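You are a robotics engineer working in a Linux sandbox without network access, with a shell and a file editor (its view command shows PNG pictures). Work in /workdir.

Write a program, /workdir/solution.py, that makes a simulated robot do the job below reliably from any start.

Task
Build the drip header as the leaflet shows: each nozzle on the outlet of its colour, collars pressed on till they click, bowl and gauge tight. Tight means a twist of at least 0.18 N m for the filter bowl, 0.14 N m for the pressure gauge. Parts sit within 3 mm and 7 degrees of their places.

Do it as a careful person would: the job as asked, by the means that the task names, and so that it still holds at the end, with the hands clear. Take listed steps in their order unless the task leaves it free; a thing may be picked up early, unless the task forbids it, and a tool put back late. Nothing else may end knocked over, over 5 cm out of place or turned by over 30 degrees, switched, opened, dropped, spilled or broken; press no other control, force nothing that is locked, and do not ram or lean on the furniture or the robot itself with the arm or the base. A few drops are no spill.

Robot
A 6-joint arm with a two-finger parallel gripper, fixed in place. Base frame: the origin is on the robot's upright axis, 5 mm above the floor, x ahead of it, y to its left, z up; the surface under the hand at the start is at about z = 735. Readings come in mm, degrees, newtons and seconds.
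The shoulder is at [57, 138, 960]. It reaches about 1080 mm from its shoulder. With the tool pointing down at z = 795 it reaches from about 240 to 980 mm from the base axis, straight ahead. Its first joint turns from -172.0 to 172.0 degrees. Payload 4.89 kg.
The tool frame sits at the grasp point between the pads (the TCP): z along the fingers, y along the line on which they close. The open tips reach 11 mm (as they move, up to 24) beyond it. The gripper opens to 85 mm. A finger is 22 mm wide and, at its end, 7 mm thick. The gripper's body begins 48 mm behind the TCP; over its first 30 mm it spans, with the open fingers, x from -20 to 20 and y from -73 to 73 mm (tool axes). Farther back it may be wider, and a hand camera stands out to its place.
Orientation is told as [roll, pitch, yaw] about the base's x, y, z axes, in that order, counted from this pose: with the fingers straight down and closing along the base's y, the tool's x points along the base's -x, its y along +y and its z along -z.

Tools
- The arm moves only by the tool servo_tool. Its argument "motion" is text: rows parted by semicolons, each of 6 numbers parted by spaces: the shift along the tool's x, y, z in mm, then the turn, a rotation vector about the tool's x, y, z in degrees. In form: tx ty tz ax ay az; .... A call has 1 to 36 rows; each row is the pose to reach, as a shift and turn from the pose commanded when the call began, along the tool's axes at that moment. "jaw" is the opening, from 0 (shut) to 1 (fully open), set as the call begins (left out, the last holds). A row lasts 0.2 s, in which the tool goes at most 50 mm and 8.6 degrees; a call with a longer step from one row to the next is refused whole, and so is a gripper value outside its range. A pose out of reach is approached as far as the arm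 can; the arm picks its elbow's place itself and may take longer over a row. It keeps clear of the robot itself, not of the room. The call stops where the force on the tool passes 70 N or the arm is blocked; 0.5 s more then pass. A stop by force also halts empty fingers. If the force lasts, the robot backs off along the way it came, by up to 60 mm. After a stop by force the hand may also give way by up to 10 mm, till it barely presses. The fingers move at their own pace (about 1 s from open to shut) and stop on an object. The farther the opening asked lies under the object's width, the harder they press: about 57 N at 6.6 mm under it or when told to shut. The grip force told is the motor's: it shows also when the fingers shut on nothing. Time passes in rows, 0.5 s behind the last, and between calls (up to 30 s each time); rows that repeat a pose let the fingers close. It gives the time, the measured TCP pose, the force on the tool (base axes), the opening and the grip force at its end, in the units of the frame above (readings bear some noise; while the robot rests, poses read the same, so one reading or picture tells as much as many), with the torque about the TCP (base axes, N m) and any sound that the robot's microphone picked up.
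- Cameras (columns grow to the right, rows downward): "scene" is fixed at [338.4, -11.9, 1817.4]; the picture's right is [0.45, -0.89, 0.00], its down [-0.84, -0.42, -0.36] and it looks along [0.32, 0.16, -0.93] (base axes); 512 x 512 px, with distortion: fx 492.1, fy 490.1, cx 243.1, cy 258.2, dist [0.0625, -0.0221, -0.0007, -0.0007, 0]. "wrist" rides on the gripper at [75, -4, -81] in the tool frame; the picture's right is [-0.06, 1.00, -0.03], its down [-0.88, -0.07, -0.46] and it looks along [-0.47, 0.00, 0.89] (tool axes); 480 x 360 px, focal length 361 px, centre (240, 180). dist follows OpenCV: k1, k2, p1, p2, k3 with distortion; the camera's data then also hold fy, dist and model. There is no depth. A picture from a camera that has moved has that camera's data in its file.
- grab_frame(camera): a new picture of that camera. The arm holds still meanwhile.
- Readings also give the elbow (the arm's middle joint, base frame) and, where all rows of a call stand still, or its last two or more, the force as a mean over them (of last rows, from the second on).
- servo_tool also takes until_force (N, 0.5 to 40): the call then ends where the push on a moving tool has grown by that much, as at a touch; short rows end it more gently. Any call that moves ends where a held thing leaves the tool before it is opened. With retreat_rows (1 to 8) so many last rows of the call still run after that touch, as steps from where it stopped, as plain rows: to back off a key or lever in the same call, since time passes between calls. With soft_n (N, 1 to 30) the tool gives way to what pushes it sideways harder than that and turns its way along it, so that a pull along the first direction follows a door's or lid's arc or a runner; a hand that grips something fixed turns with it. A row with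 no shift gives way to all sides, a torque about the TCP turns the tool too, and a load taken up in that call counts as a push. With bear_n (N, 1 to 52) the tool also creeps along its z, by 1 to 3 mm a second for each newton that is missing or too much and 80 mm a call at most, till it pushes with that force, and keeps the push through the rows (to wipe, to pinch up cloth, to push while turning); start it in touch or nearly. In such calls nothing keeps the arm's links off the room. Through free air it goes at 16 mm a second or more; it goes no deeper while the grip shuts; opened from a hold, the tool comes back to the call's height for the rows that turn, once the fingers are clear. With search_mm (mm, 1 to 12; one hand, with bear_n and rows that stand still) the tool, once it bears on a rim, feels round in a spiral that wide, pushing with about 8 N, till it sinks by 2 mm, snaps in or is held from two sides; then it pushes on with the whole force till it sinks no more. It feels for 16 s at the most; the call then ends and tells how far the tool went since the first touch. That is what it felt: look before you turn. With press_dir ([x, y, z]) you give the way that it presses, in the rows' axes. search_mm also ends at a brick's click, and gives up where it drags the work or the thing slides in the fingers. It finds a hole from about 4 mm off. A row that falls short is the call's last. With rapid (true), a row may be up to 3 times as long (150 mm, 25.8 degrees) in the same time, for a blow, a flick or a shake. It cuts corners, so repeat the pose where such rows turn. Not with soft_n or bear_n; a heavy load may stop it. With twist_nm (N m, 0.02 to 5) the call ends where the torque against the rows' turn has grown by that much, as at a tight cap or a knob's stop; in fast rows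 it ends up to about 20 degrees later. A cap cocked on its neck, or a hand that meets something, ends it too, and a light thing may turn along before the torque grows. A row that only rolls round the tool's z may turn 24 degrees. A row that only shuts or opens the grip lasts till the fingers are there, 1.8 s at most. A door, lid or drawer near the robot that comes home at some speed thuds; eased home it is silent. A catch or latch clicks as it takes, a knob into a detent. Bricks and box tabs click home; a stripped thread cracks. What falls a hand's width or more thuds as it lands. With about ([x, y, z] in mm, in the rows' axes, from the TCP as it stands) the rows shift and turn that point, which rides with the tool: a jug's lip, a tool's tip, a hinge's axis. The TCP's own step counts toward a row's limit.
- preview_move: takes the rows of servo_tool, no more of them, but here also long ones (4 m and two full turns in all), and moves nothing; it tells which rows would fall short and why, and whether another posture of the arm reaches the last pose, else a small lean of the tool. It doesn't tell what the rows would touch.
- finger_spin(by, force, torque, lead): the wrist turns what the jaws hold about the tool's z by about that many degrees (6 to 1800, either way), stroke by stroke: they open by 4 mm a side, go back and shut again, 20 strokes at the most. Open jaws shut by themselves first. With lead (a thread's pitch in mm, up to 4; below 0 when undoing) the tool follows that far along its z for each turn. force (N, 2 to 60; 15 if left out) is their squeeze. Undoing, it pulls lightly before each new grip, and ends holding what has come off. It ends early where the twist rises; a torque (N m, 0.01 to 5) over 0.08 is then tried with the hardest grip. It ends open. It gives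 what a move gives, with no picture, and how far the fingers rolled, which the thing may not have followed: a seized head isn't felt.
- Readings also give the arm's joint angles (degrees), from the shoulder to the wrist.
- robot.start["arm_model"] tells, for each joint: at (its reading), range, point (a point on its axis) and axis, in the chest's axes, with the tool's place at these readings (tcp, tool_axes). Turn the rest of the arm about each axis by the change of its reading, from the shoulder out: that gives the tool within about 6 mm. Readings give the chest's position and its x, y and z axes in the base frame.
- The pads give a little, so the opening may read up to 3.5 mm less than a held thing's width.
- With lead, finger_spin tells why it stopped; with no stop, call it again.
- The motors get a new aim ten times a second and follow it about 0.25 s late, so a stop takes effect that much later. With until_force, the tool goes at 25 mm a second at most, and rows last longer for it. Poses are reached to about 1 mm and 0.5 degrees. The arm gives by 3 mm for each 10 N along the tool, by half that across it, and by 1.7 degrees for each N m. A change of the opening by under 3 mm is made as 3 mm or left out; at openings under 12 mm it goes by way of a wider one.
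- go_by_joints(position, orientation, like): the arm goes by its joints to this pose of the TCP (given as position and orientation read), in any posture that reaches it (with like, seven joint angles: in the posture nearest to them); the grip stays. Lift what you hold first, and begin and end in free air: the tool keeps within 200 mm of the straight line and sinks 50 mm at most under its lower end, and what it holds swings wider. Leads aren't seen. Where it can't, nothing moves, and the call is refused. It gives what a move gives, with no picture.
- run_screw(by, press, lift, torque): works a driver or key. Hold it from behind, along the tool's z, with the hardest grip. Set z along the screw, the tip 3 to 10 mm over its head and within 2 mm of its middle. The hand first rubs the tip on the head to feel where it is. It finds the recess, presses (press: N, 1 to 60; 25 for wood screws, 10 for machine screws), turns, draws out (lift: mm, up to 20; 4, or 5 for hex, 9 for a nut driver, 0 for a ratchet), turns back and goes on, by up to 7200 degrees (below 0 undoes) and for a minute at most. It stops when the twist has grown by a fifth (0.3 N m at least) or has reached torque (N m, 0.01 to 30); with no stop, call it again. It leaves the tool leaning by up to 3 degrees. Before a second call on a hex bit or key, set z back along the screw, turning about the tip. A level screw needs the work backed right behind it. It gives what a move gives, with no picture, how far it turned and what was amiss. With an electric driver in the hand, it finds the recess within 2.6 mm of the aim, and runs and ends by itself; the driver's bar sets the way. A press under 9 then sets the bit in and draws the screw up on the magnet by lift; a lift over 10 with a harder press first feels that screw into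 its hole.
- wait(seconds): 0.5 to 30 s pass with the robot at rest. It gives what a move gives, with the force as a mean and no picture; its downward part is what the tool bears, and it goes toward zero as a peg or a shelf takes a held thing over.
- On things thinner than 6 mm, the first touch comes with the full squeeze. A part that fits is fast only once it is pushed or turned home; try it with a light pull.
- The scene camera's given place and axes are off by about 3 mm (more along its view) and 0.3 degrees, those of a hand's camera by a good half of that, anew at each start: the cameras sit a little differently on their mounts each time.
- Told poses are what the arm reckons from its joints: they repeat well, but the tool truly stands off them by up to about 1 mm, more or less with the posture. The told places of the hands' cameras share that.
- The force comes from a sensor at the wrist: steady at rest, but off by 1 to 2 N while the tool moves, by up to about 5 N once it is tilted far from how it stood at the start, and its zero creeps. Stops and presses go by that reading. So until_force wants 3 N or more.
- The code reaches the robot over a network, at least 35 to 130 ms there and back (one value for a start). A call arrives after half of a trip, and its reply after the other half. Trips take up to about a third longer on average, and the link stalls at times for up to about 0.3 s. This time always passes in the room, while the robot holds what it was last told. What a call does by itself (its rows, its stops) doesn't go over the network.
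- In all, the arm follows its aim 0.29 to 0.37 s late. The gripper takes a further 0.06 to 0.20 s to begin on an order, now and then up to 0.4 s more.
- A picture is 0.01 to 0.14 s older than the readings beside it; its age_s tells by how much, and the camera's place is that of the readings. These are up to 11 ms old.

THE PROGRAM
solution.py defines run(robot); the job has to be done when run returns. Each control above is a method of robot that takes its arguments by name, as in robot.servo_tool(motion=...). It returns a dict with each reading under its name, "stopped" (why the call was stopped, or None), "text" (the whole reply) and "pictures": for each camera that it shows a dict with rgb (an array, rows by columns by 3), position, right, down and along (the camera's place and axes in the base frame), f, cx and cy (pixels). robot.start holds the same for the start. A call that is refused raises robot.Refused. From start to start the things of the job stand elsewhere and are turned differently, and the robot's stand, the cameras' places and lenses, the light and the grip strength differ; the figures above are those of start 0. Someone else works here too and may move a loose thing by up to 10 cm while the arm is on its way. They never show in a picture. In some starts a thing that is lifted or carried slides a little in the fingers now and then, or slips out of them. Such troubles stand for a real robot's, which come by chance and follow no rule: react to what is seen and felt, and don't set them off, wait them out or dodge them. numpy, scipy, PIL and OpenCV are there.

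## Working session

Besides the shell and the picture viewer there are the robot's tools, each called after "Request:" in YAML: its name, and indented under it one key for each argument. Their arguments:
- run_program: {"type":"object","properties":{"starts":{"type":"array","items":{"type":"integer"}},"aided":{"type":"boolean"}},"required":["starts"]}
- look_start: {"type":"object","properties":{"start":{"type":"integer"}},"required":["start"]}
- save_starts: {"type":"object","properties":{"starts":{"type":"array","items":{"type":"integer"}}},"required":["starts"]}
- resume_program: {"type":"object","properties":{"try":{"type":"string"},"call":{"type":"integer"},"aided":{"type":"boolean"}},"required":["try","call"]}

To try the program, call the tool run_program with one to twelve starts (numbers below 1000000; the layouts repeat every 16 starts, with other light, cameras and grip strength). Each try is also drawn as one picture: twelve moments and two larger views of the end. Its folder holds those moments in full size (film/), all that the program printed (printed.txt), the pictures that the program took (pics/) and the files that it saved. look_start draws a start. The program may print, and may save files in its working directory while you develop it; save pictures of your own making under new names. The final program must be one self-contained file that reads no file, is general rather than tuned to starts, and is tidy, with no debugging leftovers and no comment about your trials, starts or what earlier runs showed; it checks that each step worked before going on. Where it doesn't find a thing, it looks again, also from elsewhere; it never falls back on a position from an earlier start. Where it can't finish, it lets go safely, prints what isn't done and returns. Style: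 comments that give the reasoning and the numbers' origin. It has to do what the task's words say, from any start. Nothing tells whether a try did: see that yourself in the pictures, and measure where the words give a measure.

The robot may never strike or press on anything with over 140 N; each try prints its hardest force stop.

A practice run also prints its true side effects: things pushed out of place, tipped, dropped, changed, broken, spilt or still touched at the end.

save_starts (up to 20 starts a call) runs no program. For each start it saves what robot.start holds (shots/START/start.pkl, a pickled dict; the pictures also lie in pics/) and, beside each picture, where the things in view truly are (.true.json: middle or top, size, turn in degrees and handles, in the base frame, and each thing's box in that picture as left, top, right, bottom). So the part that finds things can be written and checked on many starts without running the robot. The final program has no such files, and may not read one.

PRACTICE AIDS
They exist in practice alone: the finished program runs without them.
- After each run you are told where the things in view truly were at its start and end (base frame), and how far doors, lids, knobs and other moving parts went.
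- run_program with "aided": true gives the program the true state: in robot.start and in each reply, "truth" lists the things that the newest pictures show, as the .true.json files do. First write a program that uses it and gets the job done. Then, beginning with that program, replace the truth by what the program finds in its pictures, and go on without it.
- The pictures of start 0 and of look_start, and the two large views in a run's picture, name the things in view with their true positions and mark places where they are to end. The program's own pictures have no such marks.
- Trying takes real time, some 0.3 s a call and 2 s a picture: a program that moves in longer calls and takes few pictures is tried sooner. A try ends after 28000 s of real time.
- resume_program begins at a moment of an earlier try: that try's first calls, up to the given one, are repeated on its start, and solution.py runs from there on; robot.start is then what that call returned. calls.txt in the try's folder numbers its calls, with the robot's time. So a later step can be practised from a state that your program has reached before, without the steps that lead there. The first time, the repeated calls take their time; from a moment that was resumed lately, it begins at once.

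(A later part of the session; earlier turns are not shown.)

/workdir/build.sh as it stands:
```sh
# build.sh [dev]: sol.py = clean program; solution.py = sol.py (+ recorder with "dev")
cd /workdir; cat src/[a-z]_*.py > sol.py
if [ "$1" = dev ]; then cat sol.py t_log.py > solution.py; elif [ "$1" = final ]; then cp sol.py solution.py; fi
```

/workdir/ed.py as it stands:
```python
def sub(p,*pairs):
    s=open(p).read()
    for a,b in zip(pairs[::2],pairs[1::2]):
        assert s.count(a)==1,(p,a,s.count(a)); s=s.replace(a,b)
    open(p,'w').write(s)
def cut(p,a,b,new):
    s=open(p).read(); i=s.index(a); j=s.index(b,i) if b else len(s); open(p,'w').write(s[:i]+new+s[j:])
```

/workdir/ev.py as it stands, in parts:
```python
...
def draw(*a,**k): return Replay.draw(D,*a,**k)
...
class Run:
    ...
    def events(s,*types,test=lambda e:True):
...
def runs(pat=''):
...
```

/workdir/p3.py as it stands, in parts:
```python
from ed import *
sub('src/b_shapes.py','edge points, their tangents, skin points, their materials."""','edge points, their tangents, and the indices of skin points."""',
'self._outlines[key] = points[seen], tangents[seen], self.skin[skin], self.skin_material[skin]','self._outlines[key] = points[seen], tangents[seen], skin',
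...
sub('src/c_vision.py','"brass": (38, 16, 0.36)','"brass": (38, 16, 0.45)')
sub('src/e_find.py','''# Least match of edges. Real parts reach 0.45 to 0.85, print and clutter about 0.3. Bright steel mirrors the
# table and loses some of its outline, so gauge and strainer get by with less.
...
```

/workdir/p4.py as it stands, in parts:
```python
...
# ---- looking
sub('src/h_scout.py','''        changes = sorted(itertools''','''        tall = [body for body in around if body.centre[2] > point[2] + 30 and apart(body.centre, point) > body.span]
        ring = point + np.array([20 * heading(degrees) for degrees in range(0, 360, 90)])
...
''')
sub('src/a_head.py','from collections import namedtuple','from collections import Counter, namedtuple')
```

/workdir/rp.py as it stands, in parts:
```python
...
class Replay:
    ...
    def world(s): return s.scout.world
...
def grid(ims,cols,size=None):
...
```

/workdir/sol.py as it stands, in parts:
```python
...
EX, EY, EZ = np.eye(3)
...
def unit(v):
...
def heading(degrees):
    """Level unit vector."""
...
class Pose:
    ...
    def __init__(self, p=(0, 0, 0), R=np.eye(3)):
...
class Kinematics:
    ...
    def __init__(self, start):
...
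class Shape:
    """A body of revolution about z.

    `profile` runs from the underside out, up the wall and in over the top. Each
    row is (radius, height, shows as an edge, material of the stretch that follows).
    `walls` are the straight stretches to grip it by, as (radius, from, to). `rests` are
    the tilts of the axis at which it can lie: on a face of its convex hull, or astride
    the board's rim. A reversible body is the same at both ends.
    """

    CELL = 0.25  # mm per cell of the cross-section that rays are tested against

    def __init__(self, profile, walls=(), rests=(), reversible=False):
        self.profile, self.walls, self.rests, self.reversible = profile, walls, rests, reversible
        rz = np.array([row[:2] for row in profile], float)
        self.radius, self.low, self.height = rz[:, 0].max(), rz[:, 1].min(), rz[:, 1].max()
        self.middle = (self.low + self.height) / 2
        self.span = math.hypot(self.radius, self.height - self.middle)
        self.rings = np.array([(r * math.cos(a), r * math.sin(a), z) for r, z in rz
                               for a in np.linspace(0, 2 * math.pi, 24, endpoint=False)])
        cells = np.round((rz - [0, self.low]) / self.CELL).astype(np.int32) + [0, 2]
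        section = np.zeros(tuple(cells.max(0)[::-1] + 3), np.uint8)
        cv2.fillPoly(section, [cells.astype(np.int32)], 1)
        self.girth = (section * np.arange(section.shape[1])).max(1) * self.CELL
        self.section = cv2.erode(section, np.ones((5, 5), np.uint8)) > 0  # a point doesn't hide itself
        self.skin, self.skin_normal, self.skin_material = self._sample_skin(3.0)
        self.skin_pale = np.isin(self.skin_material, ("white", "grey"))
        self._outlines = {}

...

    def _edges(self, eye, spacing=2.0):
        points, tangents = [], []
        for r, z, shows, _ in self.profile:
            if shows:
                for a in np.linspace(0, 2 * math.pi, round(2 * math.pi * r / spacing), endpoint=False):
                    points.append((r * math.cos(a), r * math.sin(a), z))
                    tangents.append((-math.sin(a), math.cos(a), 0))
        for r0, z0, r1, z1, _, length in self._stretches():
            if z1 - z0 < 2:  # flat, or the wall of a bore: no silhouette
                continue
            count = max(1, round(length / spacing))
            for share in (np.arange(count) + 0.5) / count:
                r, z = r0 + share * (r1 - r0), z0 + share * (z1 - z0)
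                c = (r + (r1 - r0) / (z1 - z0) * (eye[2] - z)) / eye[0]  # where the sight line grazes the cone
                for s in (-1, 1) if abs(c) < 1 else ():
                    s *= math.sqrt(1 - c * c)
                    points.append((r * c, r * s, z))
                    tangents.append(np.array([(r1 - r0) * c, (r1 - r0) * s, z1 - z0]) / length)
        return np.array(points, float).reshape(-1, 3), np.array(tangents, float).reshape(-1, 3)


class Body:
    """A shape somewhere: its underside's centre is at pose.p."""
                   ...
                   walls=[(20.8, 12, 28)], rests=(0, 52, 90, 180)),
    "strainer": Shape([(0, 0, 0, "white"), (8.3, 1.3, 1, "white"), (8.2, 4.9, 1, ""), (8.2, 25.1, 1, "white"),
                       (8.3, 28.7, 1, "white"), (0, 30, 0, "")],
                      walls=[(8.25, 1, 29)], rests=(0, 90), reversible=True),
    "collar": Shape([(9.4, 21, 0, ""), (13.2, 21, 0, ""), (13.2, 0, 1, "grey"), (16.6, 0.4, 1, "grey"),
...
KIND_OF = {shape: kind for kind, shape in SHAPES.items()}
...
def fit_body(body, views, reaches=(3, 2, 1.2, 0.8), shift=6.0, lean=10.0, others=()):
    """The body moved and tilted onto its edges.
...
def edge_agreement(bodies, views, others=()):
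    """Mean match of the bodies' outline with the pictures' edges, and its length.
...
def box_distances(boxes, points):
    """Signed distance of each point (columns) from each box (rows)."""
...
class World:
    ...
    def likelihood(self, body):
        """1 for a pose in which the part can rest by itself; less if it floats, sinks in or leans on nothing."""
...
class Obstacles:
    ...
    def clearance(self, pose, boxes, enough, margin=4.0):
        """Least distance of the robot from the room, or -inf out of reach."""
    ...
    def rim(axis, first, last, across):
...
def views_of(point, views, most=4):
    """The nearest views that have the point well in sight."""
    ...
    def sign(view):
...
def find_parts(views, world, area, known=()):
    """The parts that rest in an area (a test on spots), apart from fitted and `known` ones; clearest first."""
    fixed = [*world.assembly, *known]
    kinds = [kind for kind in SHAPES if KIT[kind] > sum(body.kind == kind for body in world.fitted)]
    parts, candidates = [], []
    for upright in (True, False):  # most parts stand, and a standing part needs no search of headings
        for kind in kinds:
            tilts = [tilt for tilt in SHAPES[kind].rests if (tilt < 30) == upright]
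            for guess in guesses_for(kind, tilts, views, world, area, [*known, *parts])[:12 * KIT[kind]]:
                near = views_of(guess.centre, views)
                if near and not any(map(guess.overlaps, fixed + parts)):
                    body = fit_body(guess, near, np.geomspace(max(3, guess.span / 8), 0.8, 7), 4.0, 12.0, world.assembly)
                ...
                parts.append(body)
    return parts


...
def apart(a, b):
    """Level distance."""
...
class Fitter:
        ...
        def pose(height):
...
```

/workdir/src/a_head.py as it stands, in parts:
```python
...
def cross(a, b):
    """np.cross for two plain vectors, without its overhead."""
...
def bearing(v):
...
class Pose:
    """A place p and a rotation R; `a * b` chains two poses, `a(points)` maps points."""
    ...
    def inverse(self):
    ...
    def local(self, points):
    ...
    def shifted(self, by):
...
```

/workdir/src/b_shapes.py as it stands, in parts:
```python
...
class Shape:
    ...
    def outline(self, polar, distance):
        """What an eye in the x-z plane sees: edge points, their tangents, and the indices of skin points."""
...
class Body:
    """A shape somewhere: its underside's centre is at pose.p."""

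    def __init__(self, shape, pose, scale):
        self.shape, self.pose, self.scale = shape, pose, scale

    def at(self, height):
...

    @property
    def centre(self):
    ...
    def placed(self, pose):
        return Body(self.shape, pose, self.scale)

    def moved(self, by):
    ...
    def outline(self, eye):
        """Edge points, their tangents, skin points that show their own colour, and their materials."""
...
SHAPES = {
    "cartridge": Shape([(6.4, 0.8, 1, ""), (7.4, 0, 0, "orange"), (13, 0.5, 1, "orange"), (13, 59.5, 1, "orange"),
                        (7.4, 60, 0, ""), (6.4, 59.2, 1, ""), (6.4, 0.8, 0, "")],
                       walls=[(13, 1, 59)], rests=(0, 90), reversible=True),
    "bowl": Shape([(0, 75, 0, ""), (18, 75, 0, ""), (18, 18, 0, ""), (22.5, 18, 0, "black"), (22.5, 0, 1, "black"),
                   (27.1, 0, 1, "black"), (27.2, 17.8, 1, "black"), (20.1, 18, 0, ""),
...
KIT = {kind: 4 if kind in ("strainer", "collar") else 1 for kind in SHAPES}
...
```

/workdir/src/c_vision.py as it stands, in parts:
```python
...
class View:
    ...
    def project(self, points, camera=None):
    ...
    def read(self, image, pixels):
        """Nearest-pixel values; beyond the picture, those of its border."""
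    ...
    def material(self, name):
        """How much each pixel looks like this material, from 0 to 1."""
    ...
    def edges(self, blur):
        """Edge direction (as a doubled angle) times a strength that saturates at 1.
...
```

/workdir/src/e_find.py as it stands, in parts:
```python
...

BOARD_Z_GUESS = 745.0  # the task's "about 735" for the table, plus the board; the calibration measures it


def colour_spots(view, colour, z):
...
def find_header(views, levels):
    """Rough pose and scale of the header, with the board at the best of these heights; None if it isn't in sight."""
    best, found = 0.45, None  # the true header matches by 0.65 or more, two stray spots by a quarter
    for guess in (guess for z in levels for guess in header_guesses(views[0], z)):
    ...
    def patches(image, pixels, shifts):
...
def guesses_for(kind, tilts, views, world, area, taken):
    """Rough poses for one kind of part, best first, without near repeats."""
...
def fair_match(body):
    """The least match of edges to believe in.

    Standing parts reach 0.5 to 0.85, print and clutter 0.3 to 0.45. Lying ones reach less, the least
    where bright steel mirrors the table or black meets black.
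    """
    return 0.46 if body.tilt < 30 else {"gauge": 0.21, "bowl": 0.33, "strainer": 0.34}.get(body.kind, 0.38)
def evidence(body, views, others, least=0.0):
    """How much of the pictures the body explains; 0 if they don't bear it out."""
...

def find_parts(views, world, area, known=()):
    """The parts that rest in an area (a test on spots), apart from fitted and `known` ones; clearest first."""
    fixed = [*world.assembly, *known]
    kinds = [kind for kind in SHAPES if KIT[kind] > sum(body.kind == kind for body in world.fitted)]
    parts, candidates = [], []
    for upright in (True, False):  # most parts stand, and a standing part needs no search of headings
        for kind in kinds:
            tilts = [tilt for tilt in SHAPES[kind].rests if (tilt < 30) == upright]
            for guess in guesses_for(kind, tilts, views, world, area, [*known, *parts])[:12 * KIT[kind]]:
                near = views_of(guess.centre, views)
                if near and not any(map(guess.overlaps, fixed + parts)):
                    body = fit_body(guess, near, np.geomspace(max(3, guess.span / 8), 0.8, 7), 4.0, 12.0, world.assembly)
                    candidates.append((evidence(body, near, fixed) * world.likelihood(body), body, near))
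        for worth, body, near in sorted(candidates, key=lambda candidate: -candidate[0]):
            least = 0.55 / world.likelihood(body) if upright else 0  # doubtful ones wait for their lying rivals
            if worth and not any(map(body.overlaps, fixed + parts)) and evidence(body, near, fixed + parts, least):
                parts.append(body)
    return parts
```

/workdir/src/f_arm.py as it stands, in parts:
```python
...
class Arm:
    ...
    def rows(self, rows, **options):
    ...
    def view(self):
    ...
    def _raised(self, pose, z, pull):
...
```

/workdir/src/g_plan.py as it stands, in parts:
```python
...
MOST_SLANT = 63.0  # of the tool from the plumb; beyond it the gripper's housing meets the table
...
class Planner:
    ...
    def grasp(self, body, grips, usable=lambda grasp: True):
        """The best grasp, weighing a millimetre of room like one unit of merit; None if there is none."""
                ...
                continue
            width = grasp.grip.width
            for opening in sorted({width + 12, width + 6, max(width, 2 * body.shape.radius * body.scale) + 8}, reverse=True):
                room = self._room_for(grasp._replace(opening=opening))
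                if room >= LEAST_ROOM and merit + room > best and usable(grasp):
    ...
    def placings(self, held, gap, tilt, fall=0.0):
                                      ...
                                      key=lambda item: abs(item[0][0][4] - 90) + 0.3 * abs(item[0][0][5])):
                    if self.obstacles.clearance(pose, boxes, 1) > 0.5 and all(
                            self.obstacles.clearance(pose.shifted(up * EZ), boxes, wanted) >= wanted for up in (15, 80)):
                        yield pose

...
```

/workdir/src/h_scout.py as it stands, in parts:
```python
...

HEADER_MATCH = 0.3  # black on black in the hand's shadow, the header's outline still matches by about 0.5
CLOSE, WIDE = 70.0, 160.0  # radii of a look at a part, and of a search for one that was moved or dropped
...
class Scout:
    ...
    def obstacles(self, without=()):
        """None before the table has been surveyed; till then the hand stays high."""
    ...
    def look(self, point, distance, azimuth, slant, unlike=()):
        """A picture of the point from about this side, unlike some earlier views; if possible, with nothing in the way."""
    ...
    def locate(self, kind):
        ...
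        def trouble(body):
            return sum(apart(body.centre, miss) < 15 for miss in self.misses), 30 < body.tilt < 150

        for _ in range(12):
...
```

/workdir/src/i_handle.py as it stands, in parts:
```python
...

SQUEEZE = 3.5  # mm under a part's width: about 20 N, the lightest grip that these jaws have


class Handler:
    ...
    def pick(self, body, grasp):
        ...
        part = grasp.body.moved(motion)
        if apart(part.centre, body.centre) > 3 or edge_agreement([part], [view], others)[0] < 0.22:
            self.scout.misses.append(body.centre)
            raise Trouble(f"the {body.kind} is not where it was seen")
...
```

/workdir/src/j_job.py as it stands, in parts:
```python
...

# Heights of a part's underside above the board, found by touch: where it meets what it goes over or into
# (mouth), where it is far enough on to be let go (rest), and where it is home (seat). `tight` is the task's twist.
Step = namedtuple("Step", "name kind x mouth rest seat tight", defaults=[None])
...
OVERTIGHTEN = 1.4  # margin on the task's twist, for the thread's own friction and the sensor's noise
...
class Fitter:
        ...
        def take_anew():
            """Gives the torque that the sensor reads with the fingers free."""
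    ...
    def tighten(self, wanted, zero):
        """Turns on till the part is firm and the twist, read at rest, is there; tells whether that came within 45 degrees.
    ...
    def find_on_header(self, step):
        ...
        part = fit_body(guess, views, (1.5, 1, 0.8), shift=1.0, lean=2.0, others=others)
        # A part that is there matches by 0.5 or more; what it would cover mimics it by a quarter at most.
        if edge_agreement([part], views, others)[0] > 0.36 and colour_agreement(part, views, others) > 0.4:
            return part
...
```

View /workdir/v/a.png

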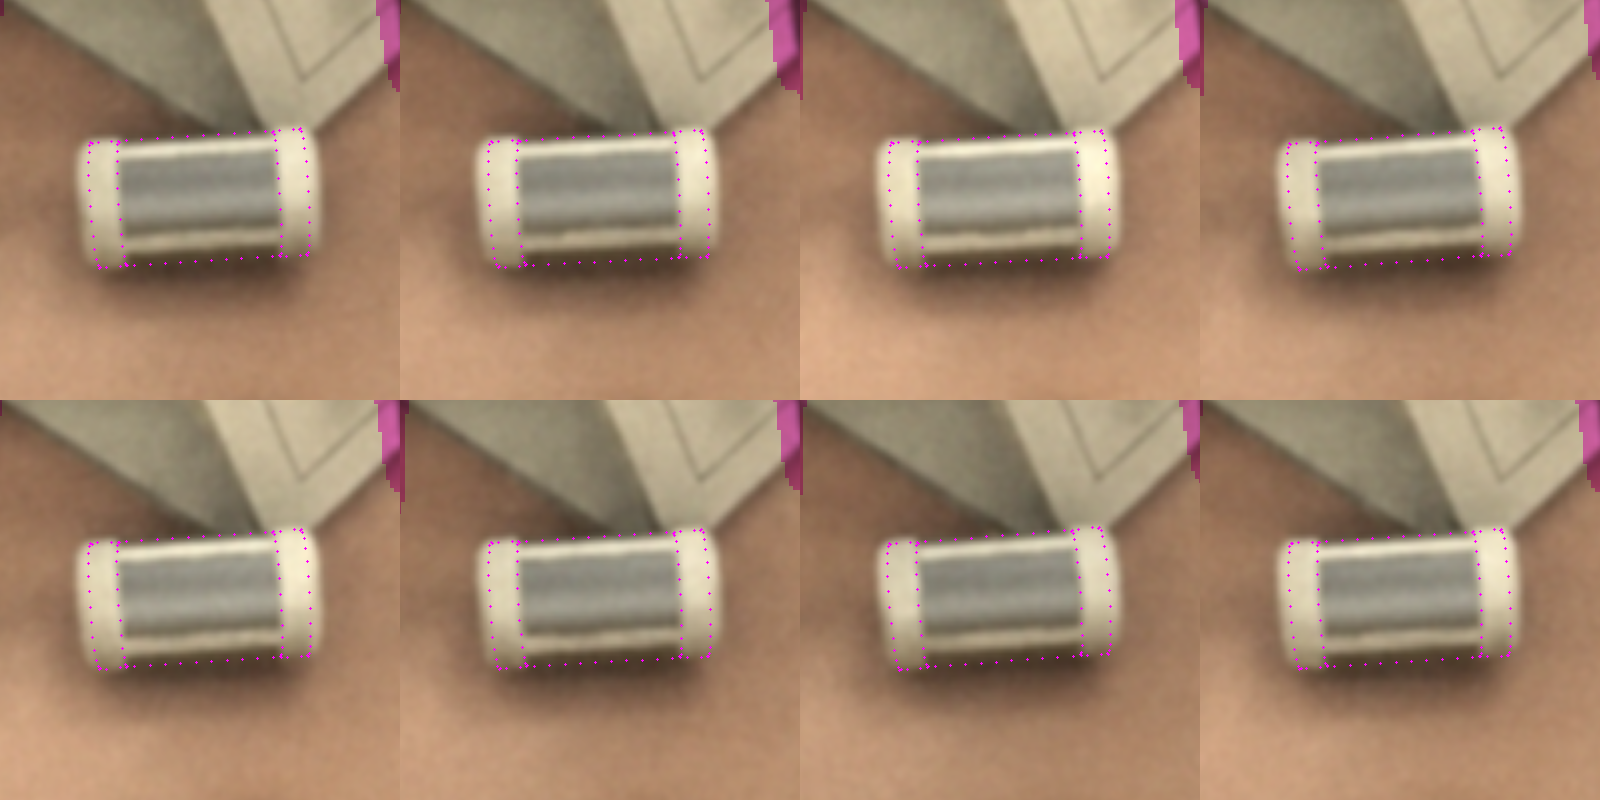

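```bash
cd /workdir && cp sol.py data/sol_024.py && cat rc.py mg.py | head -80; ls data/ev_* | wc -l; python - <<'E'
from ed import *
sub('src/b_shapes.py','''    the board's rim. A reversible body is the same at both ends.
''','''    the board's rim. A reversible body is the same at both ends. `rounding` is the radius
    with which the wall runs into the two ends.
''')
sub('src/b_shapes.py','''    def __init__(self, profile, walls=(), rests=(), reversible=False):
        self.profile, self.walls, self.rests, self.reversible = profile, walls, rests, reversible
''','''    def __init__(self, profile, walls=(), rests=(), reversible=False, rounding=0.0):
        self.profile, self.walls, self.rests = profile, walls, rests
        self.reversible, self.rounding = reversible, rounding
''')
sub('src/b_shapes.py','''    def _edges(self, eye, spacing=2.0):
        points, tangents = [], []
        for r, z, shows, _ in self.profile:
            if shows:
                for a in np.linspace(0, 2 * math.pi, round(2 * math.pi * r / spacing), endpoint=False):
                    points.append((r * math.cos(a), r * math.sin(a), z))
                    tangents.append((-math.sin(a), math.cos(a), 0))
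''','''    def _rim_point(self, r, z, outward, eye):
        """A point of a rim; on a rounded one, the point that the sight line grazes."""
        point, endward = r * outward + z * EZ, np.sign(z - self.middle) * EZ
        aside, beyond = (eye - point) @ outward, (eye - point) @ endward
        if aside * beyond < 0 and min(z, self.height - z) < 2 * self.rounding:
            point += self.rounding * (unit(abs(beyond) * outward + abs(aside) * endward) - outward)
        return point

    def _edges(self, eye, spacing=2.0):
        points, tangents = [], []
        for r, z, shows, _ in self.profile:
            for azimuth in np.linspace(0, 360, round(2 * math.pi * r / spacing), endpoint=False) if shows else ():
                points.append(self._rim_point(r, z, heading(azimuth), eye))
                tangents.append(heading(azimuth + 90))
''')
sub('src/b_shapes.py','''    "strainer": Shape([(0, 0, 0, "white"), (8.3, 1.3, 1, "white"), (8.2, 4.9, 1, ""), (8.2, 25.1, 1, "white"),
                       (8.3, 28.7, 1, "white"), (0, 30, 0, "")],
                      walls=[(8.25, 1, 29)], rests=(0, 90), reversible=True),''','''    "strainer": Shape([(0, 0, 0, "white"), (8.3, 1.3, 1, "white"), (8.2, 4.9, 1, ""), (8.2, 25.1, 1, "white"),
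                       (8.3, 28.7, 1, "white"), (0, 30, 0, "")],
                      walls=[(8.25, 1, 29)], rests=(0, 90), reversible=True, rounding=1.3),''')
sub('src/e_find.py','(tilt < 30) == upright','(tilt % 180 < 30) == upright')
E
sh build.sh; python q1.py | grep -E "strainer|collar"
```

```text
"""rc.py TYPES [PAT] [hard]: recall and phantoms of find_parts with the current sol.py; hard = only events with a part that isn't upright"""
import os; os.environ['OMP_NUM_THREADS']=os.environ['OPENBLAS_NUM_THREADS']='1'
from ev import *
import sys,time,multiprocessing as mp
cv2.setNumThreads(1)
types=sys.argv[1].split(','); pat=sys.argv[2] if len(sys.argv)>2 else ''; hard='hard' in sys.argv
def one(f):
    r=Run(f); out=[]; N=0; t0=time.process_time(); ne=0; seen=[]
    if r.name[:3]=='016' and int(r.name[4:]) in (1,2,9,11,12,14): return
    for e in r.events(*types):
        c,rad=(e.point,e.radius) if e.type=='inspect' else (e.world.frame.p,2000)
        if sum(np.linalg.norm(c-q)<10 for q in seen)>2: continue
        seen.append(c)
        T=[(k,p,t) for k,p,t in e.truth if m.apart(p,c)<rad-8 and e.world.board_z-12<p[2]<e.world.board_z+50 and not any(m.apart(p,b.centre)<6 for b in e.known)]
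        if hard and not any(t>30 for k,p,t in T): continue
        F=m.find_parts(e.views,e.world,lambda s:m.apart(s,c)<rad,e.known); N+=len(T); ne+=1
        def same(b,k,p,t): return b.kind==k and np.linalg.norm(b.centre-p)<6 and (abs(b.tilt-t)<12 or b.shape.reversible and abs(180-b.tilt-t)<12)
        for k,p,t in T:
            if not any(same(b,k,p,t) for b in F): out.append(f'{e.n} MISS {k} t{t} d{m.apart(p,c):.0f} v{len(m.views_of(p,e.views))}')
        for b in F:
            if not any(same(b,*x) for x in e.truth): out.append(f'{e.n} PHAN {b.kind} t{b.tilt:.0f} e{m.edge_agreement([b],m.views_of(b.centre,e.views),e.world.assembly+F)[0]:.2f} '+','.join(f'{k}{t}' for k,p,t in e.truth if m.apart(p,b.centre)<20))
    return f'{r.name} n{N} {(time.process_time()-t0)/max(ne,1):.1f}s '+' | '.join(out)
if __name__=='__main__':
    with mp.Pool(2) as p:
        for x in p.imap(one,sorted(glob.glob(f'/workdir/data/ev_*{pat}*.pkl'))):
            if x: print(x,flush=True)
"""margins of true parts: edge and colour agreement per kind (current sol.py) -> data/mg.pkl"""
from ev import *
import collections,sys
np.set_printoptions(precision=2,suppress=True,linewidth=190)
A=collections.defaultdict(list)
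for r in runs():
    if r.name[:3]=='016' and int(r.name[4:]) in (1,2,9,11,12,14): continue
    for e in r.events('survey','inspect','on_header'):
        for b in e.found:
            true=any(k==b.kind and np.linalg.norm(c-b.centre)<5 for k,c,t in e.truth)
            vs=m.views_of(b.centre,e.views); oth=[*e.world.assembly,*e.known,*e.found]
            if not vs: continue
            A[(b.kind.split()[0] if 'nozzle' in b.kind else b.kind,'hdr' if e.type=='on_header' else 'up' if b.tilt<30 else 'lie',true)].append((m.edge_agreement([b],vs,oth)[0],m.colour_agreement(b,vs,oth),r.name,e.n))
pickle.dump(dict(A),open('data/mg.pkl','wb'))
for k in sorted(A,key=lambda k:(not k[2],k)):
    a=np.array([x[:2] for x in A[k]]); w=A[k][a[:,1].argmin()]; we=A[k][a[:,0].argmin()]
    q=[0,5,50] if k[2] else [0,50,100]
    print(f'{str(k):30s}{len(a):4d} edge',np.percentile(a[:,0],q),we[2:],'col',np.percentile(a[:,1],q),w[2:])
30
643 strainer 0 shift 0.5 edge0 0.52 edge 0.44 n 99 mean 0.48 col 1.00 (array([ 0.4, -0.1, -0.2]), 0)
675 strainer 0 shift 0.2 edge0 0.51 edge 0.49 n 99 mean 0.53 col 1.00 (array([ 0.6,  0.4, -0.3]), 0)
709 strainer 0 shift 0.5 edge0 0.61 edge 0.54 n 99 mean 0.58 col 1.00 (array([ 0.6, -0.2, -0.1]), 0)
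748 strainer 0 shift 0.1 edge0 0.63 edge 0.59 n 99 mean 0.64 col 1.00 (array([-0.2, -0.2, -0.4]), 0)
835 strainer 90 shift 0.2 edge0 0.41 edge 0.42 n 88 mean 0.47 col 1.00 (array([ 0.1, -0.2, -0.2]), 90)
861 strainer 88 shift 0.4 edge0 0.38 edge 0.41 n 88 mean 0.46 col 1.00 (array([-0.1, -0.5,  0. ]), 90)
887 strainer 89 shift 0.3 edge0 0.42 edge 0.41 n 88 mean 0.44 col 1.00 (array([ 0.5, -0.2, -0.6]), 90)
913 strainer 89 shift 1.2 edge0 0.36 edge 0.42 n 88 mean 0.45 col 1.00 (array([ 0.6, -0.5,  0.1]), 90)
939 strainer 89 shift 0.7 edge0 0.48 edge 0.47 n 88 mean 0.50 col 1.00 (array([ 0.7, -0.2, -0.3]), 90)
965 strainer 88 shift 0.7 edge0 0.41 edge 0.41 n 88 mean 0.44 col 1.00 (array([ 0.5, -0.4,  0.1]), 90)
991 strainer 88 shift 1.3 edge0 0.31 edge 0.43 n 88 mean 0.47 col 1.00 (array([ 0.7, -0.6,  0.4]), 90)
1025 strainer 89 shift 0.4 edge0 0.44 edge 0.41 n 88 mean 0.45 col 1.00 (array([ 0.2, -0.3,  0.2]), 90)
1042 strainer 87 shift 0.2 edge0 0.56 edge 0.53 n 99 mean 0.60 col 1.00 (array([ 0.1, -0. , -0.4]), 90)
1061 strainer 0 shift 0.4 edge0 0.70 edge 0.66 n 99 mean 0.72 col 1.00 (array([-0.3,  0.6, -0.4]), 0)
1468 collar 0 shift 0.1 edge0 0.55 edge 0.55 n 143 mean 0.59 col 0.89 (array([ 0.3, -0. , -0.1]), 0)
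1513 collar 0 shift 0.3 edge0 0.57 edge 0.59 n 143 mean 0.63 col 1.00 (array([ 0.6, -0.1,  0. ]), 0)
1546 collar 0 shift 0.4 edge0 0.51 edge 0.52 n 143 mean 0.56 col 0.89 (array([0. , 0. , 0.9]), 0)
1565 collar 0 shift 0.2 edge0 0.54 edge 0.54 n 143 mean 0.58 col 0.53 (array([-0.2, -0.4,  0.4]), 0)
1602 collar 14 shift 0.2 edge0 0.70 edge 0.70 n 137 mean 0.75 col 0.75 (array([-0. , -0.5,  0.7]), 15)
1620 collar 0 shift 0.2 edge0 0.57 edge 0.56 n 143 mean 0.61 col 0.85 (array([-0.1,  0.5,  0.5]), 0)
1658 collar 179 shift 0.5 edge0 0.56 edge 0.57 n 144 mean 0.61 col 1.00 (array([-0. ,  0.3,  0. ]), 180)
1676 collar 92 shift 0.4 edge0 0.41 edge 0.44 n 143 mean 0.47 col 0.57 (array([ 0.7, -0.8,  0.4]), 90)
1695 collar 0 shift 0.3 edge0 0.56 edge 0.57 n 143 mean 0.62 col 0.67 (array([-0.5, -0.2,  0.4]), 0)
1731 collar 177 shift 1.1 edge0 0.48 edge 0.52 n 144 mean 0.59 col 1.00 (array([ 0.5,  0.2, -0.4]), 180)
1750 collar 92 shift 0.5 edge0 0.48 edge 0.51 n 143 mean 0.55 col 0.72 (array([ 0.5,  0.6, -0.1]), 90)
1788 collar 0 shift 0.2 edge0 0.39 edge 0.39 n 143 mean 0.42 col 0.85 None
1828 collar 0 shift 0.2 edge0 0.41 edge 0.41 n 143 mean 0.44 col 0.85 None
1868 collar 0 shift 0.3 edge0 0.41 edge 0.43 n 143 mean 0.46 col 0.87 None
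1908 collar 0 shift 0.1 edge0 0.39 edge 0.39 n 143 mean 0.43 col 0.85 (array([-0.4,  0. ,  0.6]), 180)Traceback (most recent call last):
  File "/workdir/q1.py", line 13, in <module>
    cv2.imwrite('v/a.png',grid(ims,4,400))
                          ~~~~^^^^^^^^^^^
  File "/workdir/rp.py", line 82, in grid
    return np.vstack([np.hstack(ims[i:i+cols]) for i in range(0,len(ims),cols)])
           ~~~~~~~~~^^^^^^^^^^^^^^^^^^^^^^^^^^^^^^^^^^^^^^^^^^^^^^^^^^^^^^^^^^^^
    return _nx.concatenate(arrs, 0, dtype=dtype, casting=casting)
           ~~~~~~~~~~~~~~~^^^^^^^^^^^^^^^^^^^^^^^^^^^^^^^^^^^^^^^
ValueError: need at least one array to concatenate
```

```bash
cd /workdir && cat > q2.py <<'E'
from ev import *
import itertools,random
np.set_printoptions(precision=2,suppress=True,linewidth=170)
S={'up':[],'lie':[]}
for r in runs():
    if r.name[:3]=='016': continue
    k=0
    for e in r.events('inspect',test=lambda e:any(k=='strainer' for k,_ in e['found'])):
        for b in e.found:
            if b.kind=='strainer' and any(k==b.kind and np.linalg.norm(c-b.centre)<4 for k,c,t in e.truth) and m.apart(b.centre,e.point)<20:
                key='up' if b.tilt%180<30 or b.tilt>150 else 'lie'
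                if key=='lie' and sum(x[3]==r.name for x in S['lie'])<3 or key=='up' and not any(x[3]==r.name for x in S['up']):
                    S[key].append((b,e.views,[o for o in [*e.world.assembly,*e.known,*e.found] if o is not b],r.name))
print({k:len(v) for k,v in S.items()})
def shape(r,z0,rho,zb=4.9):
    s=m.Shape([(0,0,0,"white"),(r,z0,1,"white"),(8.2,zb,1,""),(8.2,30-zb,1,"white"),(r,30-z0,1,"white"),(0,30,0,"")],rounding=rho); m.KIND_OF[s]='strainer'; return s
for p in [(8.3,1.3,0),(8.3,1.3,1.3),(8.3,1.3,1.0),(8.3,1.3,.7),(8.3,1.6,1.3),(8.3,1.6,1.6),(8.2,1.3,1.3),(8.2,1.5,1.3),(8.2,1.0,1.0),(8.3,2,1.8),(8.1,1.3,1.2),(8.3,2.4,2.2)]:
    s=shape(*p); out=[]
    for key in S:
        a=[]
        for b,vs,oth,_ in S[key]:
            f=m.fit_body(m.Body(s,b.pose,b.scale),vs,(1.2,.8,.8),others=oth); a.append(m.edge_agreement([f],vs,oth)[0])
        out.append(np.array([np.min(a),np.percentile(a,20),np.mean(a)]))
    print(p,*out)
E
time python q2.py
```

```text
{'up': 17, 'lie': 19}
(8.3, 1.3, 0) [0.6  0.68 0.7 ] [0.34 0.45 0.5 ]
(8.3, 1.3, 1.3) [0.6  0.67 0.7 ] [0.42 0.5  0.55]
(8.3, 1.3, 1.0) [0.6  0.68 0.7 ] [0.42 0.5  0.54]
(8.3, 1.3, 0.7) [0.6  0.67 0.7 ] [0.4  0.5  0.54]
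(8.3, 1.6, 1.3) [0.6  0.68 0.7 ] [0.43 0.51 0.54]
(8.3, 1.6, 1.6) [0.6  0.68 0.7 ] [0.43 0.51 0.54]
(8.2, 1.3, 1.3) [0.6  0.67 0.7 ] [0.43 0.51 0.55]
(8.2, 1.5, 1.3) [0.58 0.68 0.7 ] [0.42 0.5  0.54]
(8.2, 1.0, 1.0) [0.59 0.68 0.7 ] [0.43 0.51 0.55]
(8.3, 2, 1.8) [0.59 0.67 0.7 ] [0.42 0.49 0.52]
(8.1, 1.3, 1.2) [0.59 0.67 0.7 ] [0.44 0.52 0.55]
(8.3, 2.4, 2.2) [0.59 0.65 0.69] [0.39 0.46 0.49]
real	0m8.464s
user	0m8.178s
sys	0m0.329s
```

```bash
cd /workdir && ls data/ev_* | xargs -n1 basename | tr '\n' ' '; (time timeout 570 python rc.py inspect,search_table 024_start20 hard) 2>&1 | cut -c1-1500 & (timeout 570 python rc.py inspect 018_start2 2>&1 | cut -c1-700); wait
```

```text
ev_015_start0.pkl ev_015_start10.pkl ev_015_start5.pkl ev_016_start1.pkl ev_016_start11.pkl ev_016_start12.pkl ev_016_start13.pkl ev_016_start14.pkl ev_016_start2.pkl ev_016_start3.pkl ev_016_start4.pkl ev_016_start7.pkl ev_016_start8.pkl ev_016_start9.pkl ev_017_start1.pkl ev_017_start11.pkl ev_017_start12.pkl ev_017_start14.pkl ev_017_start15.pkl ev_017_start2.pkl ev_017_start6.pkl ev_017_start9.pkl ev_018_start19.pkl ev_018_start20.pkl ev_018_start21.pkl ev_018_start23.pkl ev_018_start24.pkl ev_018_start26.pkl ev_018_start29.pkl ev_024_start20.pkl 024_20 n48 2.8s 

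real	1m53.413s
user	1m13.867s
sys	0m0.885s
018_20 n31 1.6s 
018_21 n9 3.2s 
018_23 n27 1.7s 118 PHAN strainer t89 e0.40  | 426 PHAN collar t91 e0.40  | 607 PHAN collar t91 e0.44  | 607 PHAN strainer t6 e0.48 
018_24 n15 1.5s 415 PHAN strainer t10 e0.48  | 454 PHAN strainer t2 e0.69 
018_26 n22 1.2s 78 MISS strainer t0 d52 v2 | 357 PHAN strainer t9 e0.45  | 357 PHAN strainer t10 e0.48  | 448 PHAN strainer t5 e0.47 
018_29 n5 2.0s 
```

```bash
cd /workdir && cat > q3.py <<'E'
from ev import *
ims=[]
for pat,ns in (('018_start23',(118,426,607)),('018_start24',(415,454)),('018_start26',(357,448))):
  for r in runs(pat):
    for e in r.events('inspect',test=lambda e:e['views'][-1] in ns):
        F=m.find_parts(e.views,e.world,lambda s:m.apart(s,e.point)<e.radius,e.known)
        for b in F:
            if not any(b.kind==k and np.linalg.norm(b.centre-p)<6 for k,p,t in e.truth):
                vs=m.views_of(b.centre,e.views); print(r.name,e.n,b.kind,round(b.tilt),len(vs),round(m.apart(b.centre,e.point)),e.radius, 'old found' if any(o.kind==b.kind and m.apart(o.centre,b.centre)<5 for o in e.found) else '')
                ims+=[draw(v,[b],3,(),(b.centre,45)) for v in (vs*2)[:2]]
cv2.imwrite('v/a.png',grid(ims,6,240))
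E
python q3.py
```

```text
018_23 118 strainer 89 2 68 70.0 
018_23 426 collar 91 2 44 70.0 
018_23 607 collar 91 1 154 160.0 
018_23 607 strainer 6 2 131 160.0 old found
018_24 415 strainer 10 2 116 160.0 old found
018_24 454 strainer 2 2 1 70.0 old found
018_26 357 strainer 9 2 47 70.0 old found
018_26 357 strainer 10 2 55 70.0 
018_26 448 strainer 5 2 146 160.0 old found
```

View /workdir/v/a.png

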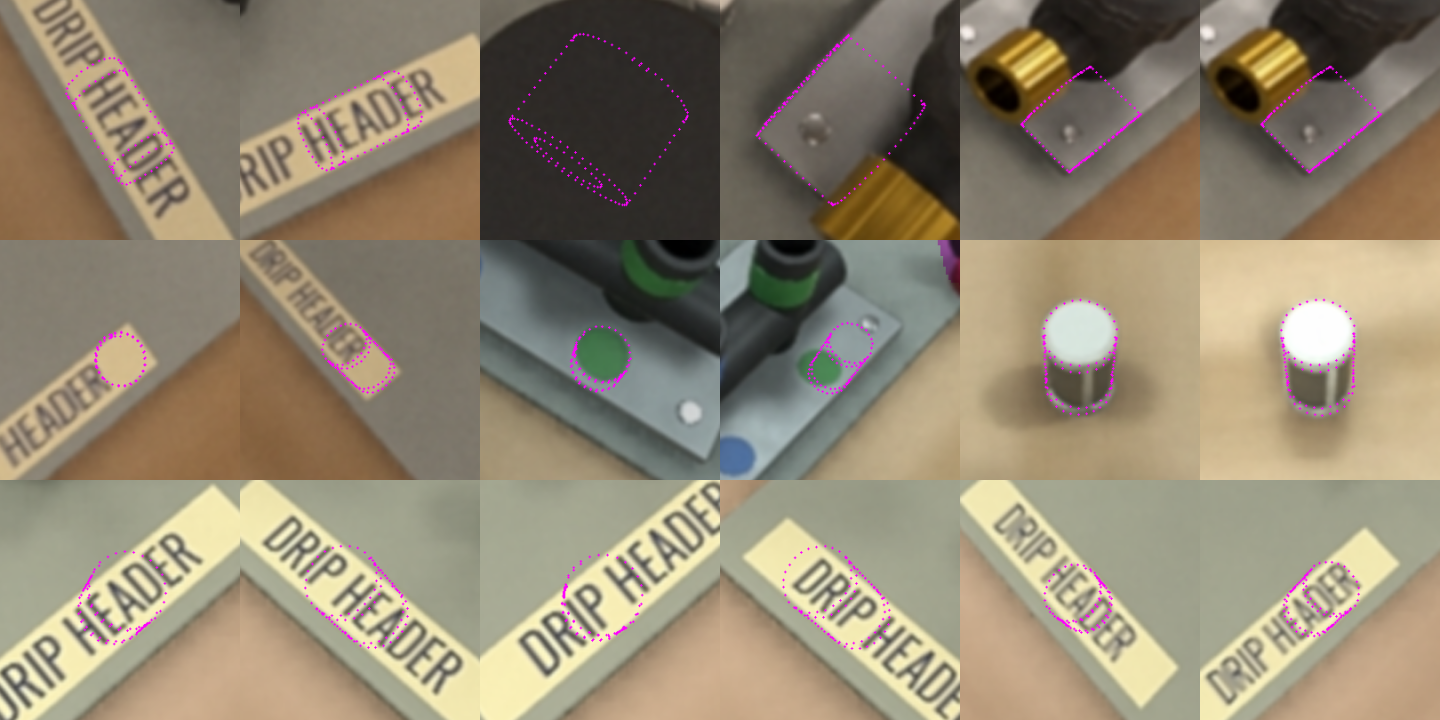

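```bash
cd /workdir && python - <<'E'
from ed import *
sub('src/b_shapes.py','''    """A shape somewhere: its underside's centre is at pose.p."""

    def __init__(self, shape, pose, scale):
        self.shape, self.pose, self.scale = shape, pose, scale
''','''    """A shape somewhere: its underside's centre is at pose.p. A doubtful one may be only a look-alike."""

    def __init__(self, shape, pose, scale, doubtful=False):
        self.shape, self.pose, self.scale, self.doubtful = shape, pose, scale, doubtful
''','''        return Body(self.shape, pose, self.scale)
''','''        return Body(self.shape, pose, self.scale, self.doubtful)
''')
sub('src/e_find.py','''            least = 0.55 / world.likelihood(body) if upright else 0  # doubtful ones wait for their lying rivals
            if worth and not any(map(body.overlaps, fixed + parts)) and evidence(body, near, fixed + parts, least):
                parts.append(body)
''','''            if worth and not any(map(body.overlaps, fixed + parts)) and evidence(body, near, fixed + parts):
                beyond_doubt = (fair_match(body) + 0.09) / world.likelihood(body)
                body.doubtful = not evidence(body, near, fixed + parts, beyond_doubt)
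                if not (upright and body.doubtful):  # those wait for their lying rivals
                    parts.append(body)
''')
sub('src/h_scout.py','''            return sum(apart(body.centre, miss) < 15 for miss in self.misses), 30 < body.tilt < 150
''','''            return sum(apart(body.centre, miss) < 15 for miss in self.misses), body.doubtful, 30 < body.tilt < 150
''')
E
sh build.sh; awk 'length>120{print FILENAME":"FNR": "$0}' src/*.py
```

```text
src/b_shapes.py:62:         return np.minimum(self.girth[row] - np.hypot(points[:, 0], points[:, 1]), np.minimum(z - self.low, self.height - z))
src/b_shapes.py:182:         return facing(edge * self.scale), tangent @ facing.R.T, facing(shape.skin[skin] * self.scale), shape.skin_material[skin]
src/c_vision.py:50:             corners[:, 1] += np.sign(corners[:, 1].sum()) * 10 * ((np.abs(corners[:, 1]) < gap / 2) & (corners[:, 2] > -50))
src/c_vision.py:109:             self.maps["clutter", blur] = strength - np.linalg.norm(cv2.GaussianBlur(self.edges(0), (0, 0), blur), axis=2)
src/c_vision.py:238:     """For each point of the bodies' outline: its match with the picture's edges (1 is perfect, 0 chance), its direction."""
src/e_find.py:165:                     colour = colour + patches(view.material(name), view.project(skin[material == name]), shifts).sum(1) / len(skin)
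src/e_find.py:225:                     body = fit_body(guess, near, np.geomspace(max(3, guess.span / 8), 0.8, 7), 4.0, 12.0, world.assembly)
src/f_arm.py:105:         return Pose(point - distance * along, np.column_stack([right, cross(along, right), along])) * self.mount.inverse()
src/f_arm.py:150:             [(self._raised(start, top + lift, out), *leave), (self._raised(goal, top + lift, back), *cruise), (goal, *arrive)]
src/g_plan.py:84:                 room = min(self.obstacles.clearance(pose, opened, room), box_distances(opened[:6], pose.local(skin)).min())
src/g_plan.py:102:                     merit = grip.merit - 3 * abs(closing[2]) - pointing[2] - (grip.slant / 60) ** 2 * (abs(grip.slant) < 65) \
src/g_plan.py:116:             for opening in sorted({width + 12, width + 6, max(width, 2 * body.shape.radius * body.scale) + 8}, reverse=True):
src/g_plan.py:175:                             self.obstacles.clearance(pose.shifted(up * EZ), boxes, wanted) >= wanted for up in (15, 80)):
src/g_plan.py:191:         """(grasp, tilt to set the part down at), with None for the tilt if it is a top grip; None if there is no way."""
src/h_scout.py:30:         """A picture of the point from about this side, unlike some earlier views; if possible, with nothing in the way."""
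src/h_scout.py:34:         tall = [body for body in around if body.centre[2] > point[2] + 30 and apart(body.centre, point) > body.shape.radius + 20]
src/h_scout.py:61:             found = find_header([self.look(620 * heading(direction) + board_z * EZ, 500, direction + 15, 10)], [board_z])
src/h_scout.py:68:             views = [self.look(pose([x, 0, 40]), 280, bearing(pose.R[:, 0]) + azimuth, slant) for x, azimuth, slant in sides]
src/i_handle.py:95:         best = max((fit_body(part.moved(Pose(-drop * EZ)), [view], (2, 1.2, 0.8), shift=(1.0, 0.1, 2.0), lean=(0.001, 5.0))
src/i_handle.py:133:         neighbours = [other for other in self.world.loose if other is not body and apart(other.centre, body.centre) < 120]
src/j_job.py:150:             if arm.rows(stroke, bear_n=8, twist_nm=0.08)["stopped"] and self.tighten(step.tight * OVERTIGHTEN, take_anew()):
src/j_job.py:156:         """Turns on till the part is firm and the twist, read at rest, is there; tells whether that came within 45 degrees.
```

```bash
cd /workdir && python - <<'E'
from ed import *
cut('src/e_find.py','def find_parts(',None,'''def find_parts(views, world, area, known=()):
    """The parts that rest in an area (a test on spots), apart from fitted and `known` ones; clearest first."""
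    fixed = [*world.assembly, *known]
    kinds = [kind for kind in SHAPES if KIT[kind] > sum(body.kind == kind for body in world.fitted)]
    parts, candidates = [], []
    for on_end in (True, False):  # most parts stand, and a standing part needs no search of headings
        for kind in kinds:
            tilts = [tilt for tilt in SHAPES[kind].rests if (tilt % 180 < 30) == on_end]
            for guess in guesses_for(kind, tilts, views, world, area, [*known, *parts])[:12 * KIT[kind]]:
                near = views_of(guess.centre, views)
                if near and not any(map(guess.overlaps, fixed + parts)):
                    reaches = np.geomspace(max(3, guess.span / 8), 0.8, 7)
                    body = fit_body(guess, near, reaches, shift=4.0, lean=12.0, others=world.assembly)
                    candidates.append((evidence(body, near, fixed) * world.likelihood(body), body, near))
        for worth, body, near in sorted(candidates, key=lambda candidate: -candidate[0]):
            if worth and not any(map(body.overlaps, fixed + parts)) and evidence(body, near, fixed + parts):
                match = edge_agreement([body], near, fixed + parts)[0] * world.likelihood(body)
                body.doubtful = match < fair_match(body) + 0.09
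                if match >= CLEAR_MATCH or not on_end:  # the others wait for their lying rivals
                    parts.append(body)
    return parts
''')
sub('src/e_find.py','''the calibration measures it
''','''the calibration measures it
CLEAR_MATCH = 0.55  # of edges: well over half of an outline is more than print or clutter can mimic
''',
'''    """The least match of edges to believe in.

    Standing parts reach 0.5 to 0.85, print and clutter 0.3 to 0.45. Lying ones reach less, the least
    where bright steel mirrors the table or black meets black.
    """''','''    """The least match of edges to believe in: about half of a standing part's outline.

    A lying part loses its lower edge in its own shadow, and more where bright steel
    mirrors the table or black meets black.
    """''',
'''  # the true header matches by 0.65 or more, two stray spots by a quarter''','''  # two stray spots would explain a quarter of the eight coloured marks''',
'''                    colour = colour + patches(view.material(name), view.project(skin[material == name]), shifts).sum(1) / len(skin)
''','''                    pixels = view.project(skin[material == name])
                    colour = colour + patches(view.material(name), pixels, shifts).sum(1) / len(skin)
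''')
sub('src/b_shapes.py','''        return np.minimum(self.girth[row] - np.hypot(points[:, 0], points[:, 1]), np.minimum(z - self.low, self.height - z))
''','''        return np.min([self.girth[row] - np.hypot(points[:, 0], points[:, 1]), z - self.low, self.height - z], axis=0)
''','''        return facing(edge * self.scale), tangent @ facing.R.T, facing(shape.skin[skin] * self.scale), shape.skin_material[skin]
''','''        return (facing(edge * self.scale), tangent @ facing.R.T,
                facing(shape.skin[skin] * self.scale), shape.skin_material[skin])
''')
sub('src/c_vision.py','''            corners[:, 1] += np.sign(corners[:, 1].sum()) * 10 * ((np.abs(corners[:, 1]) < gap / 2) & (corners[:, 2] > -50))
''','''            inner = (np.abs(corners[:, 1]) < gap / 2) & (corners[:, 2] > -50)
            corners[inner, 1] += 10 * np.sign(corners[:, 1].sum())
''','''            self.maps["clutter", blur] = strength - np.linalg.norm(cv2.GaussianBlur(self.edges(0), (0, 0), blur), axis=2)
''','''            parallel = np.linalg.norm(cv2.GaussianBlur(self.edges(0), (0, 0), blur), axis=2)
            self.maps["clutter", blur] = strength - parallel
''','''    """For each point of the bodies' outline: its match with the picture's edges (1 is perfect, 0 chance), its direction."""''',
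'''    """For each point of the outline: its match with the picture's edges (1 is perfect, 0 chance), its direction."""''')
sub('src/f_arm.py','''        return Pose(point - distance * along, np.column_stack([right, cross(along, right), along])) * self.mount.inverse()
''','''        camera = Pose(point - distance * along, np.column_stack([right, cross(along, right), along]))
        return camera * self.mount.inverse()
''','''            [(self._raised(start, top + lift, out), *leave), (self._raised(goal, top + lift, back), *cruise), (goal, *arrive)]
''','''            [(self._raised(start, top + lift, out), *leave),
             (self._raised(goal, top + lift, back), *cruise),
             (goal, *arrive)]
''')
sub('src/g_plan.py','''                room = min(self.obstacles.clearance(pose, opened, room), box_distances(opened[:6], pose.local(skin)).min())
''','''                room = min(self.obstacles.clearance(pose, opened, room),
                           box_distances(opened[:6], pose.local(skin)).min())
''','''                    merit = grip.merit - 3 * abs(closing[2]) - pointing[2] - (grip.slant / 60) ** 2 * (abs(grip.slant) < 65) \\
                        - 0.1 * tool.R[:, 0] @ outward
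''','''                    to_turn = (grip.slant / 60) ** 2 * (abs(grip.slant) < MOST_SLANT)
                    merit = grip.merit - 3 * abs(closing[2]) - pointing[2] - to_turn - 0.1 * tool.R[:, 0] @ outward
''','''            width = grasp.grip.width
            for opening in sorted({width + 12, width + 6, max(width, 2 * body.shape.radius * body.scale) + 8}, reverse=True):
''','''            width, girth = grasp.grip.width, 2 * body.shape.radius * body.scale
            for opening in sorted({width + 12, width + 6, max(width, girth) + 8}, reverse=True):
''','''                    if self.obstacles.clearance(pose, boxes, 1) > 0.5 and all(
                            self.obstacles.clearance(pose.shifted(up * EZ), boxes, wanted) >= wanted for up in (15, 80)):
''','''                    if all(self.obstacles.clearance(pose.shifted(up * EZ), boxes, room) >= room
                           for up, room in ((0, 0.5), (15, wanted), (80, wanted))):
''','''        """(grasp, tilt to set the part down at), with None for the tilt if it is a top grip; None if there is no way."""''',
'''        """(grasp, tilt to set the part down at), with no tilt for a top grip; None if there is no way."""''')
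sub('src/h_scout.py','''        """A picture of the point from about this side, unlike some earlier views; if possible, with nothing in the way."""''',
'''        """A picture of the point from about this side, unlike some earlier views; if possible, unobstructed."""''',
'''        tall = [body for body in around if body.centre[2] > point[2] + 30 and apart(body.centre, point) > body.shape.radius + 20]
''','''        tall = [body for body in around
                if body.centre[2] > point[2] + 30 and apart(body.centre, point) > body.shape.radius + 20]
''','''            found = find_header([self.look(620 * heading(direction) + board_z * EZ, 500, direction + 15, 10)], [board_z])
''','''            view = self.look(620 * heading(direction) + board_z * EZ, 500, direction + 15, 10)  # at middling reach
            found = find_header([view], [board_z])
''','''            views = [self.look(pose([x, 0, 40]), 280, bearing(pose.R[:, 0]) + azimuth, slant) for x, azimuth, slant in sides]
''','''            views = [self.look(pose([x, 0, 40]), 280, bearing(pose.R[:, 0]) + azimuth, slant)
                     for x, azimuth, slant in sides]
''','''HEADER_MATCH = 0.3  # black on black in the hand's shadow, the header's outline still matches by about 0.5''',
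'''HEADER_MATCH = 0.3  # of edges; in the hand's shadow, half of the header's outline is black on black''')
sub('src/i_handle.py','''        best = max((fit_body(part.moved(Pose(-drop * EZ)), [view], (2, 1.2, 0.8), shift=(1.0, 0.1, 2.0), lean=(0.001, 5.0))
                    for drop in (0, 3, 6)), key=match)
''','''        guesses = [part.moved(Pose(-drop * EZ)) for drop in (0, 3, 6)]
        best = max((fit_body(guess, [view], (2, 1.2, 0.8), shift=(1.0, 0.1, 2.0), lean=(0.001, 5.0))
                    for guess in guesses), key=match)
''','''        neighbours = [other for other in self.world.loose if other is not body and apart(other.centre, body.centre) < 120]
''','''        neighbours = [other for other in self.world.loose
                      if other is not body and apart(other.centre, body.centre) < 120]
''','''        if apart(part.centre, body.centre) > 3 or edge_agreement([part], [view], others)[0] < 0.22:
''','''        if apart(part.centre, body.centre) > 3 or edge_agreement([part], [view], others)[0] < STILL_THERE:
''','''the lightest grip that these jaws have
''','''the lightest grip that these jaws have
STILL_THERE = 0.22  # match of edges that will do in the hand's shadow; an empty spot matches by next to nothing
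''')
sub('src/j_job.py','''            if arm.rows(stroke, bear_n=8, twist_nm=0.08)["stopped"] and self.tighten(step.tight * OVERTIGHTEN, take_anew()):
''','''            resists = arm.rows(stroke, bear_n=8, twist_nm=0.08)["stopped"]
            if resists and self.tighten(step.tight * OVERTIGHTEN, take_anew()):
''','''        """Turns on till the part is firm and the twist, read at rest, is there; tells whether that came within 45 degrees.
''','''        """Turns on, by 45 degrees at most, till the part is firm and the twist is there at rest; tells whether it is.
''','''        # A part that is there matches by 0.5 or more; what it would cover mimics it by a quarter at most.
''','''        # Half of the outline or more shows if the part is there; what it would cover shares a quarter of it at most.
''','''# Heights of a part's underside above the board, found by touch: where it meets what it goes over or into
# (mouth), where it is far enough on to be let go (rest), and where it is home (seat). `tight` is the task's twist.''',
'''# Heights of a part's underside above the board, at the kit's nominal size: where it meets what it goes over or
# into (mouth), where it is far enough on to be let go (rest), and where it is home (seat). They follow from the
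# shapes above and the depth of threads and bores. `tight` is the task's twist.''')
s=open('src/a_head.py').read()
open('src/a_head.py','w').write('''"""Builds the drip header in the leaflet's order.

Every part is a body of revolution, so it is found by fitting its outline to the edges in
pictures of the wrist camera. The header is measured first: it gives the table's height, the
kit's size, the colours of the light and the camera's error of place.

Each step then takes a close look at its part, stands it up if it lies, lowers it by touch,
screws it on to a measured twist or presses it home, and checks it in two new pictures. A step
that goes wrong starts over from what the pictures show.
"""

'''+s)
E
sh build.sh final; awk 'length>120{print FILENAME":"FNR": "$0}' src/*.py; python -c "import sol"; (timeout 500 python rc.py inspect 024_start20 hard 2>&1 | cut -c1-700) & timeout 500 python rc.py survey 018_start2 | cut -c1-500; wait
```

```text
024_20 n26 1.3s 
018_20 n15 28.1s 
018_21 n15 26.2s 44 MISS collar t0 d439 v4 | 44 PHAN collar t18 e0.58 collar0
018_23 n15 21.4s 
018_24 n15 22.5s 
018_26 n15 22.7s 44 MISS strainer t0 d408 v2
018_29 n15 23.6s 
```

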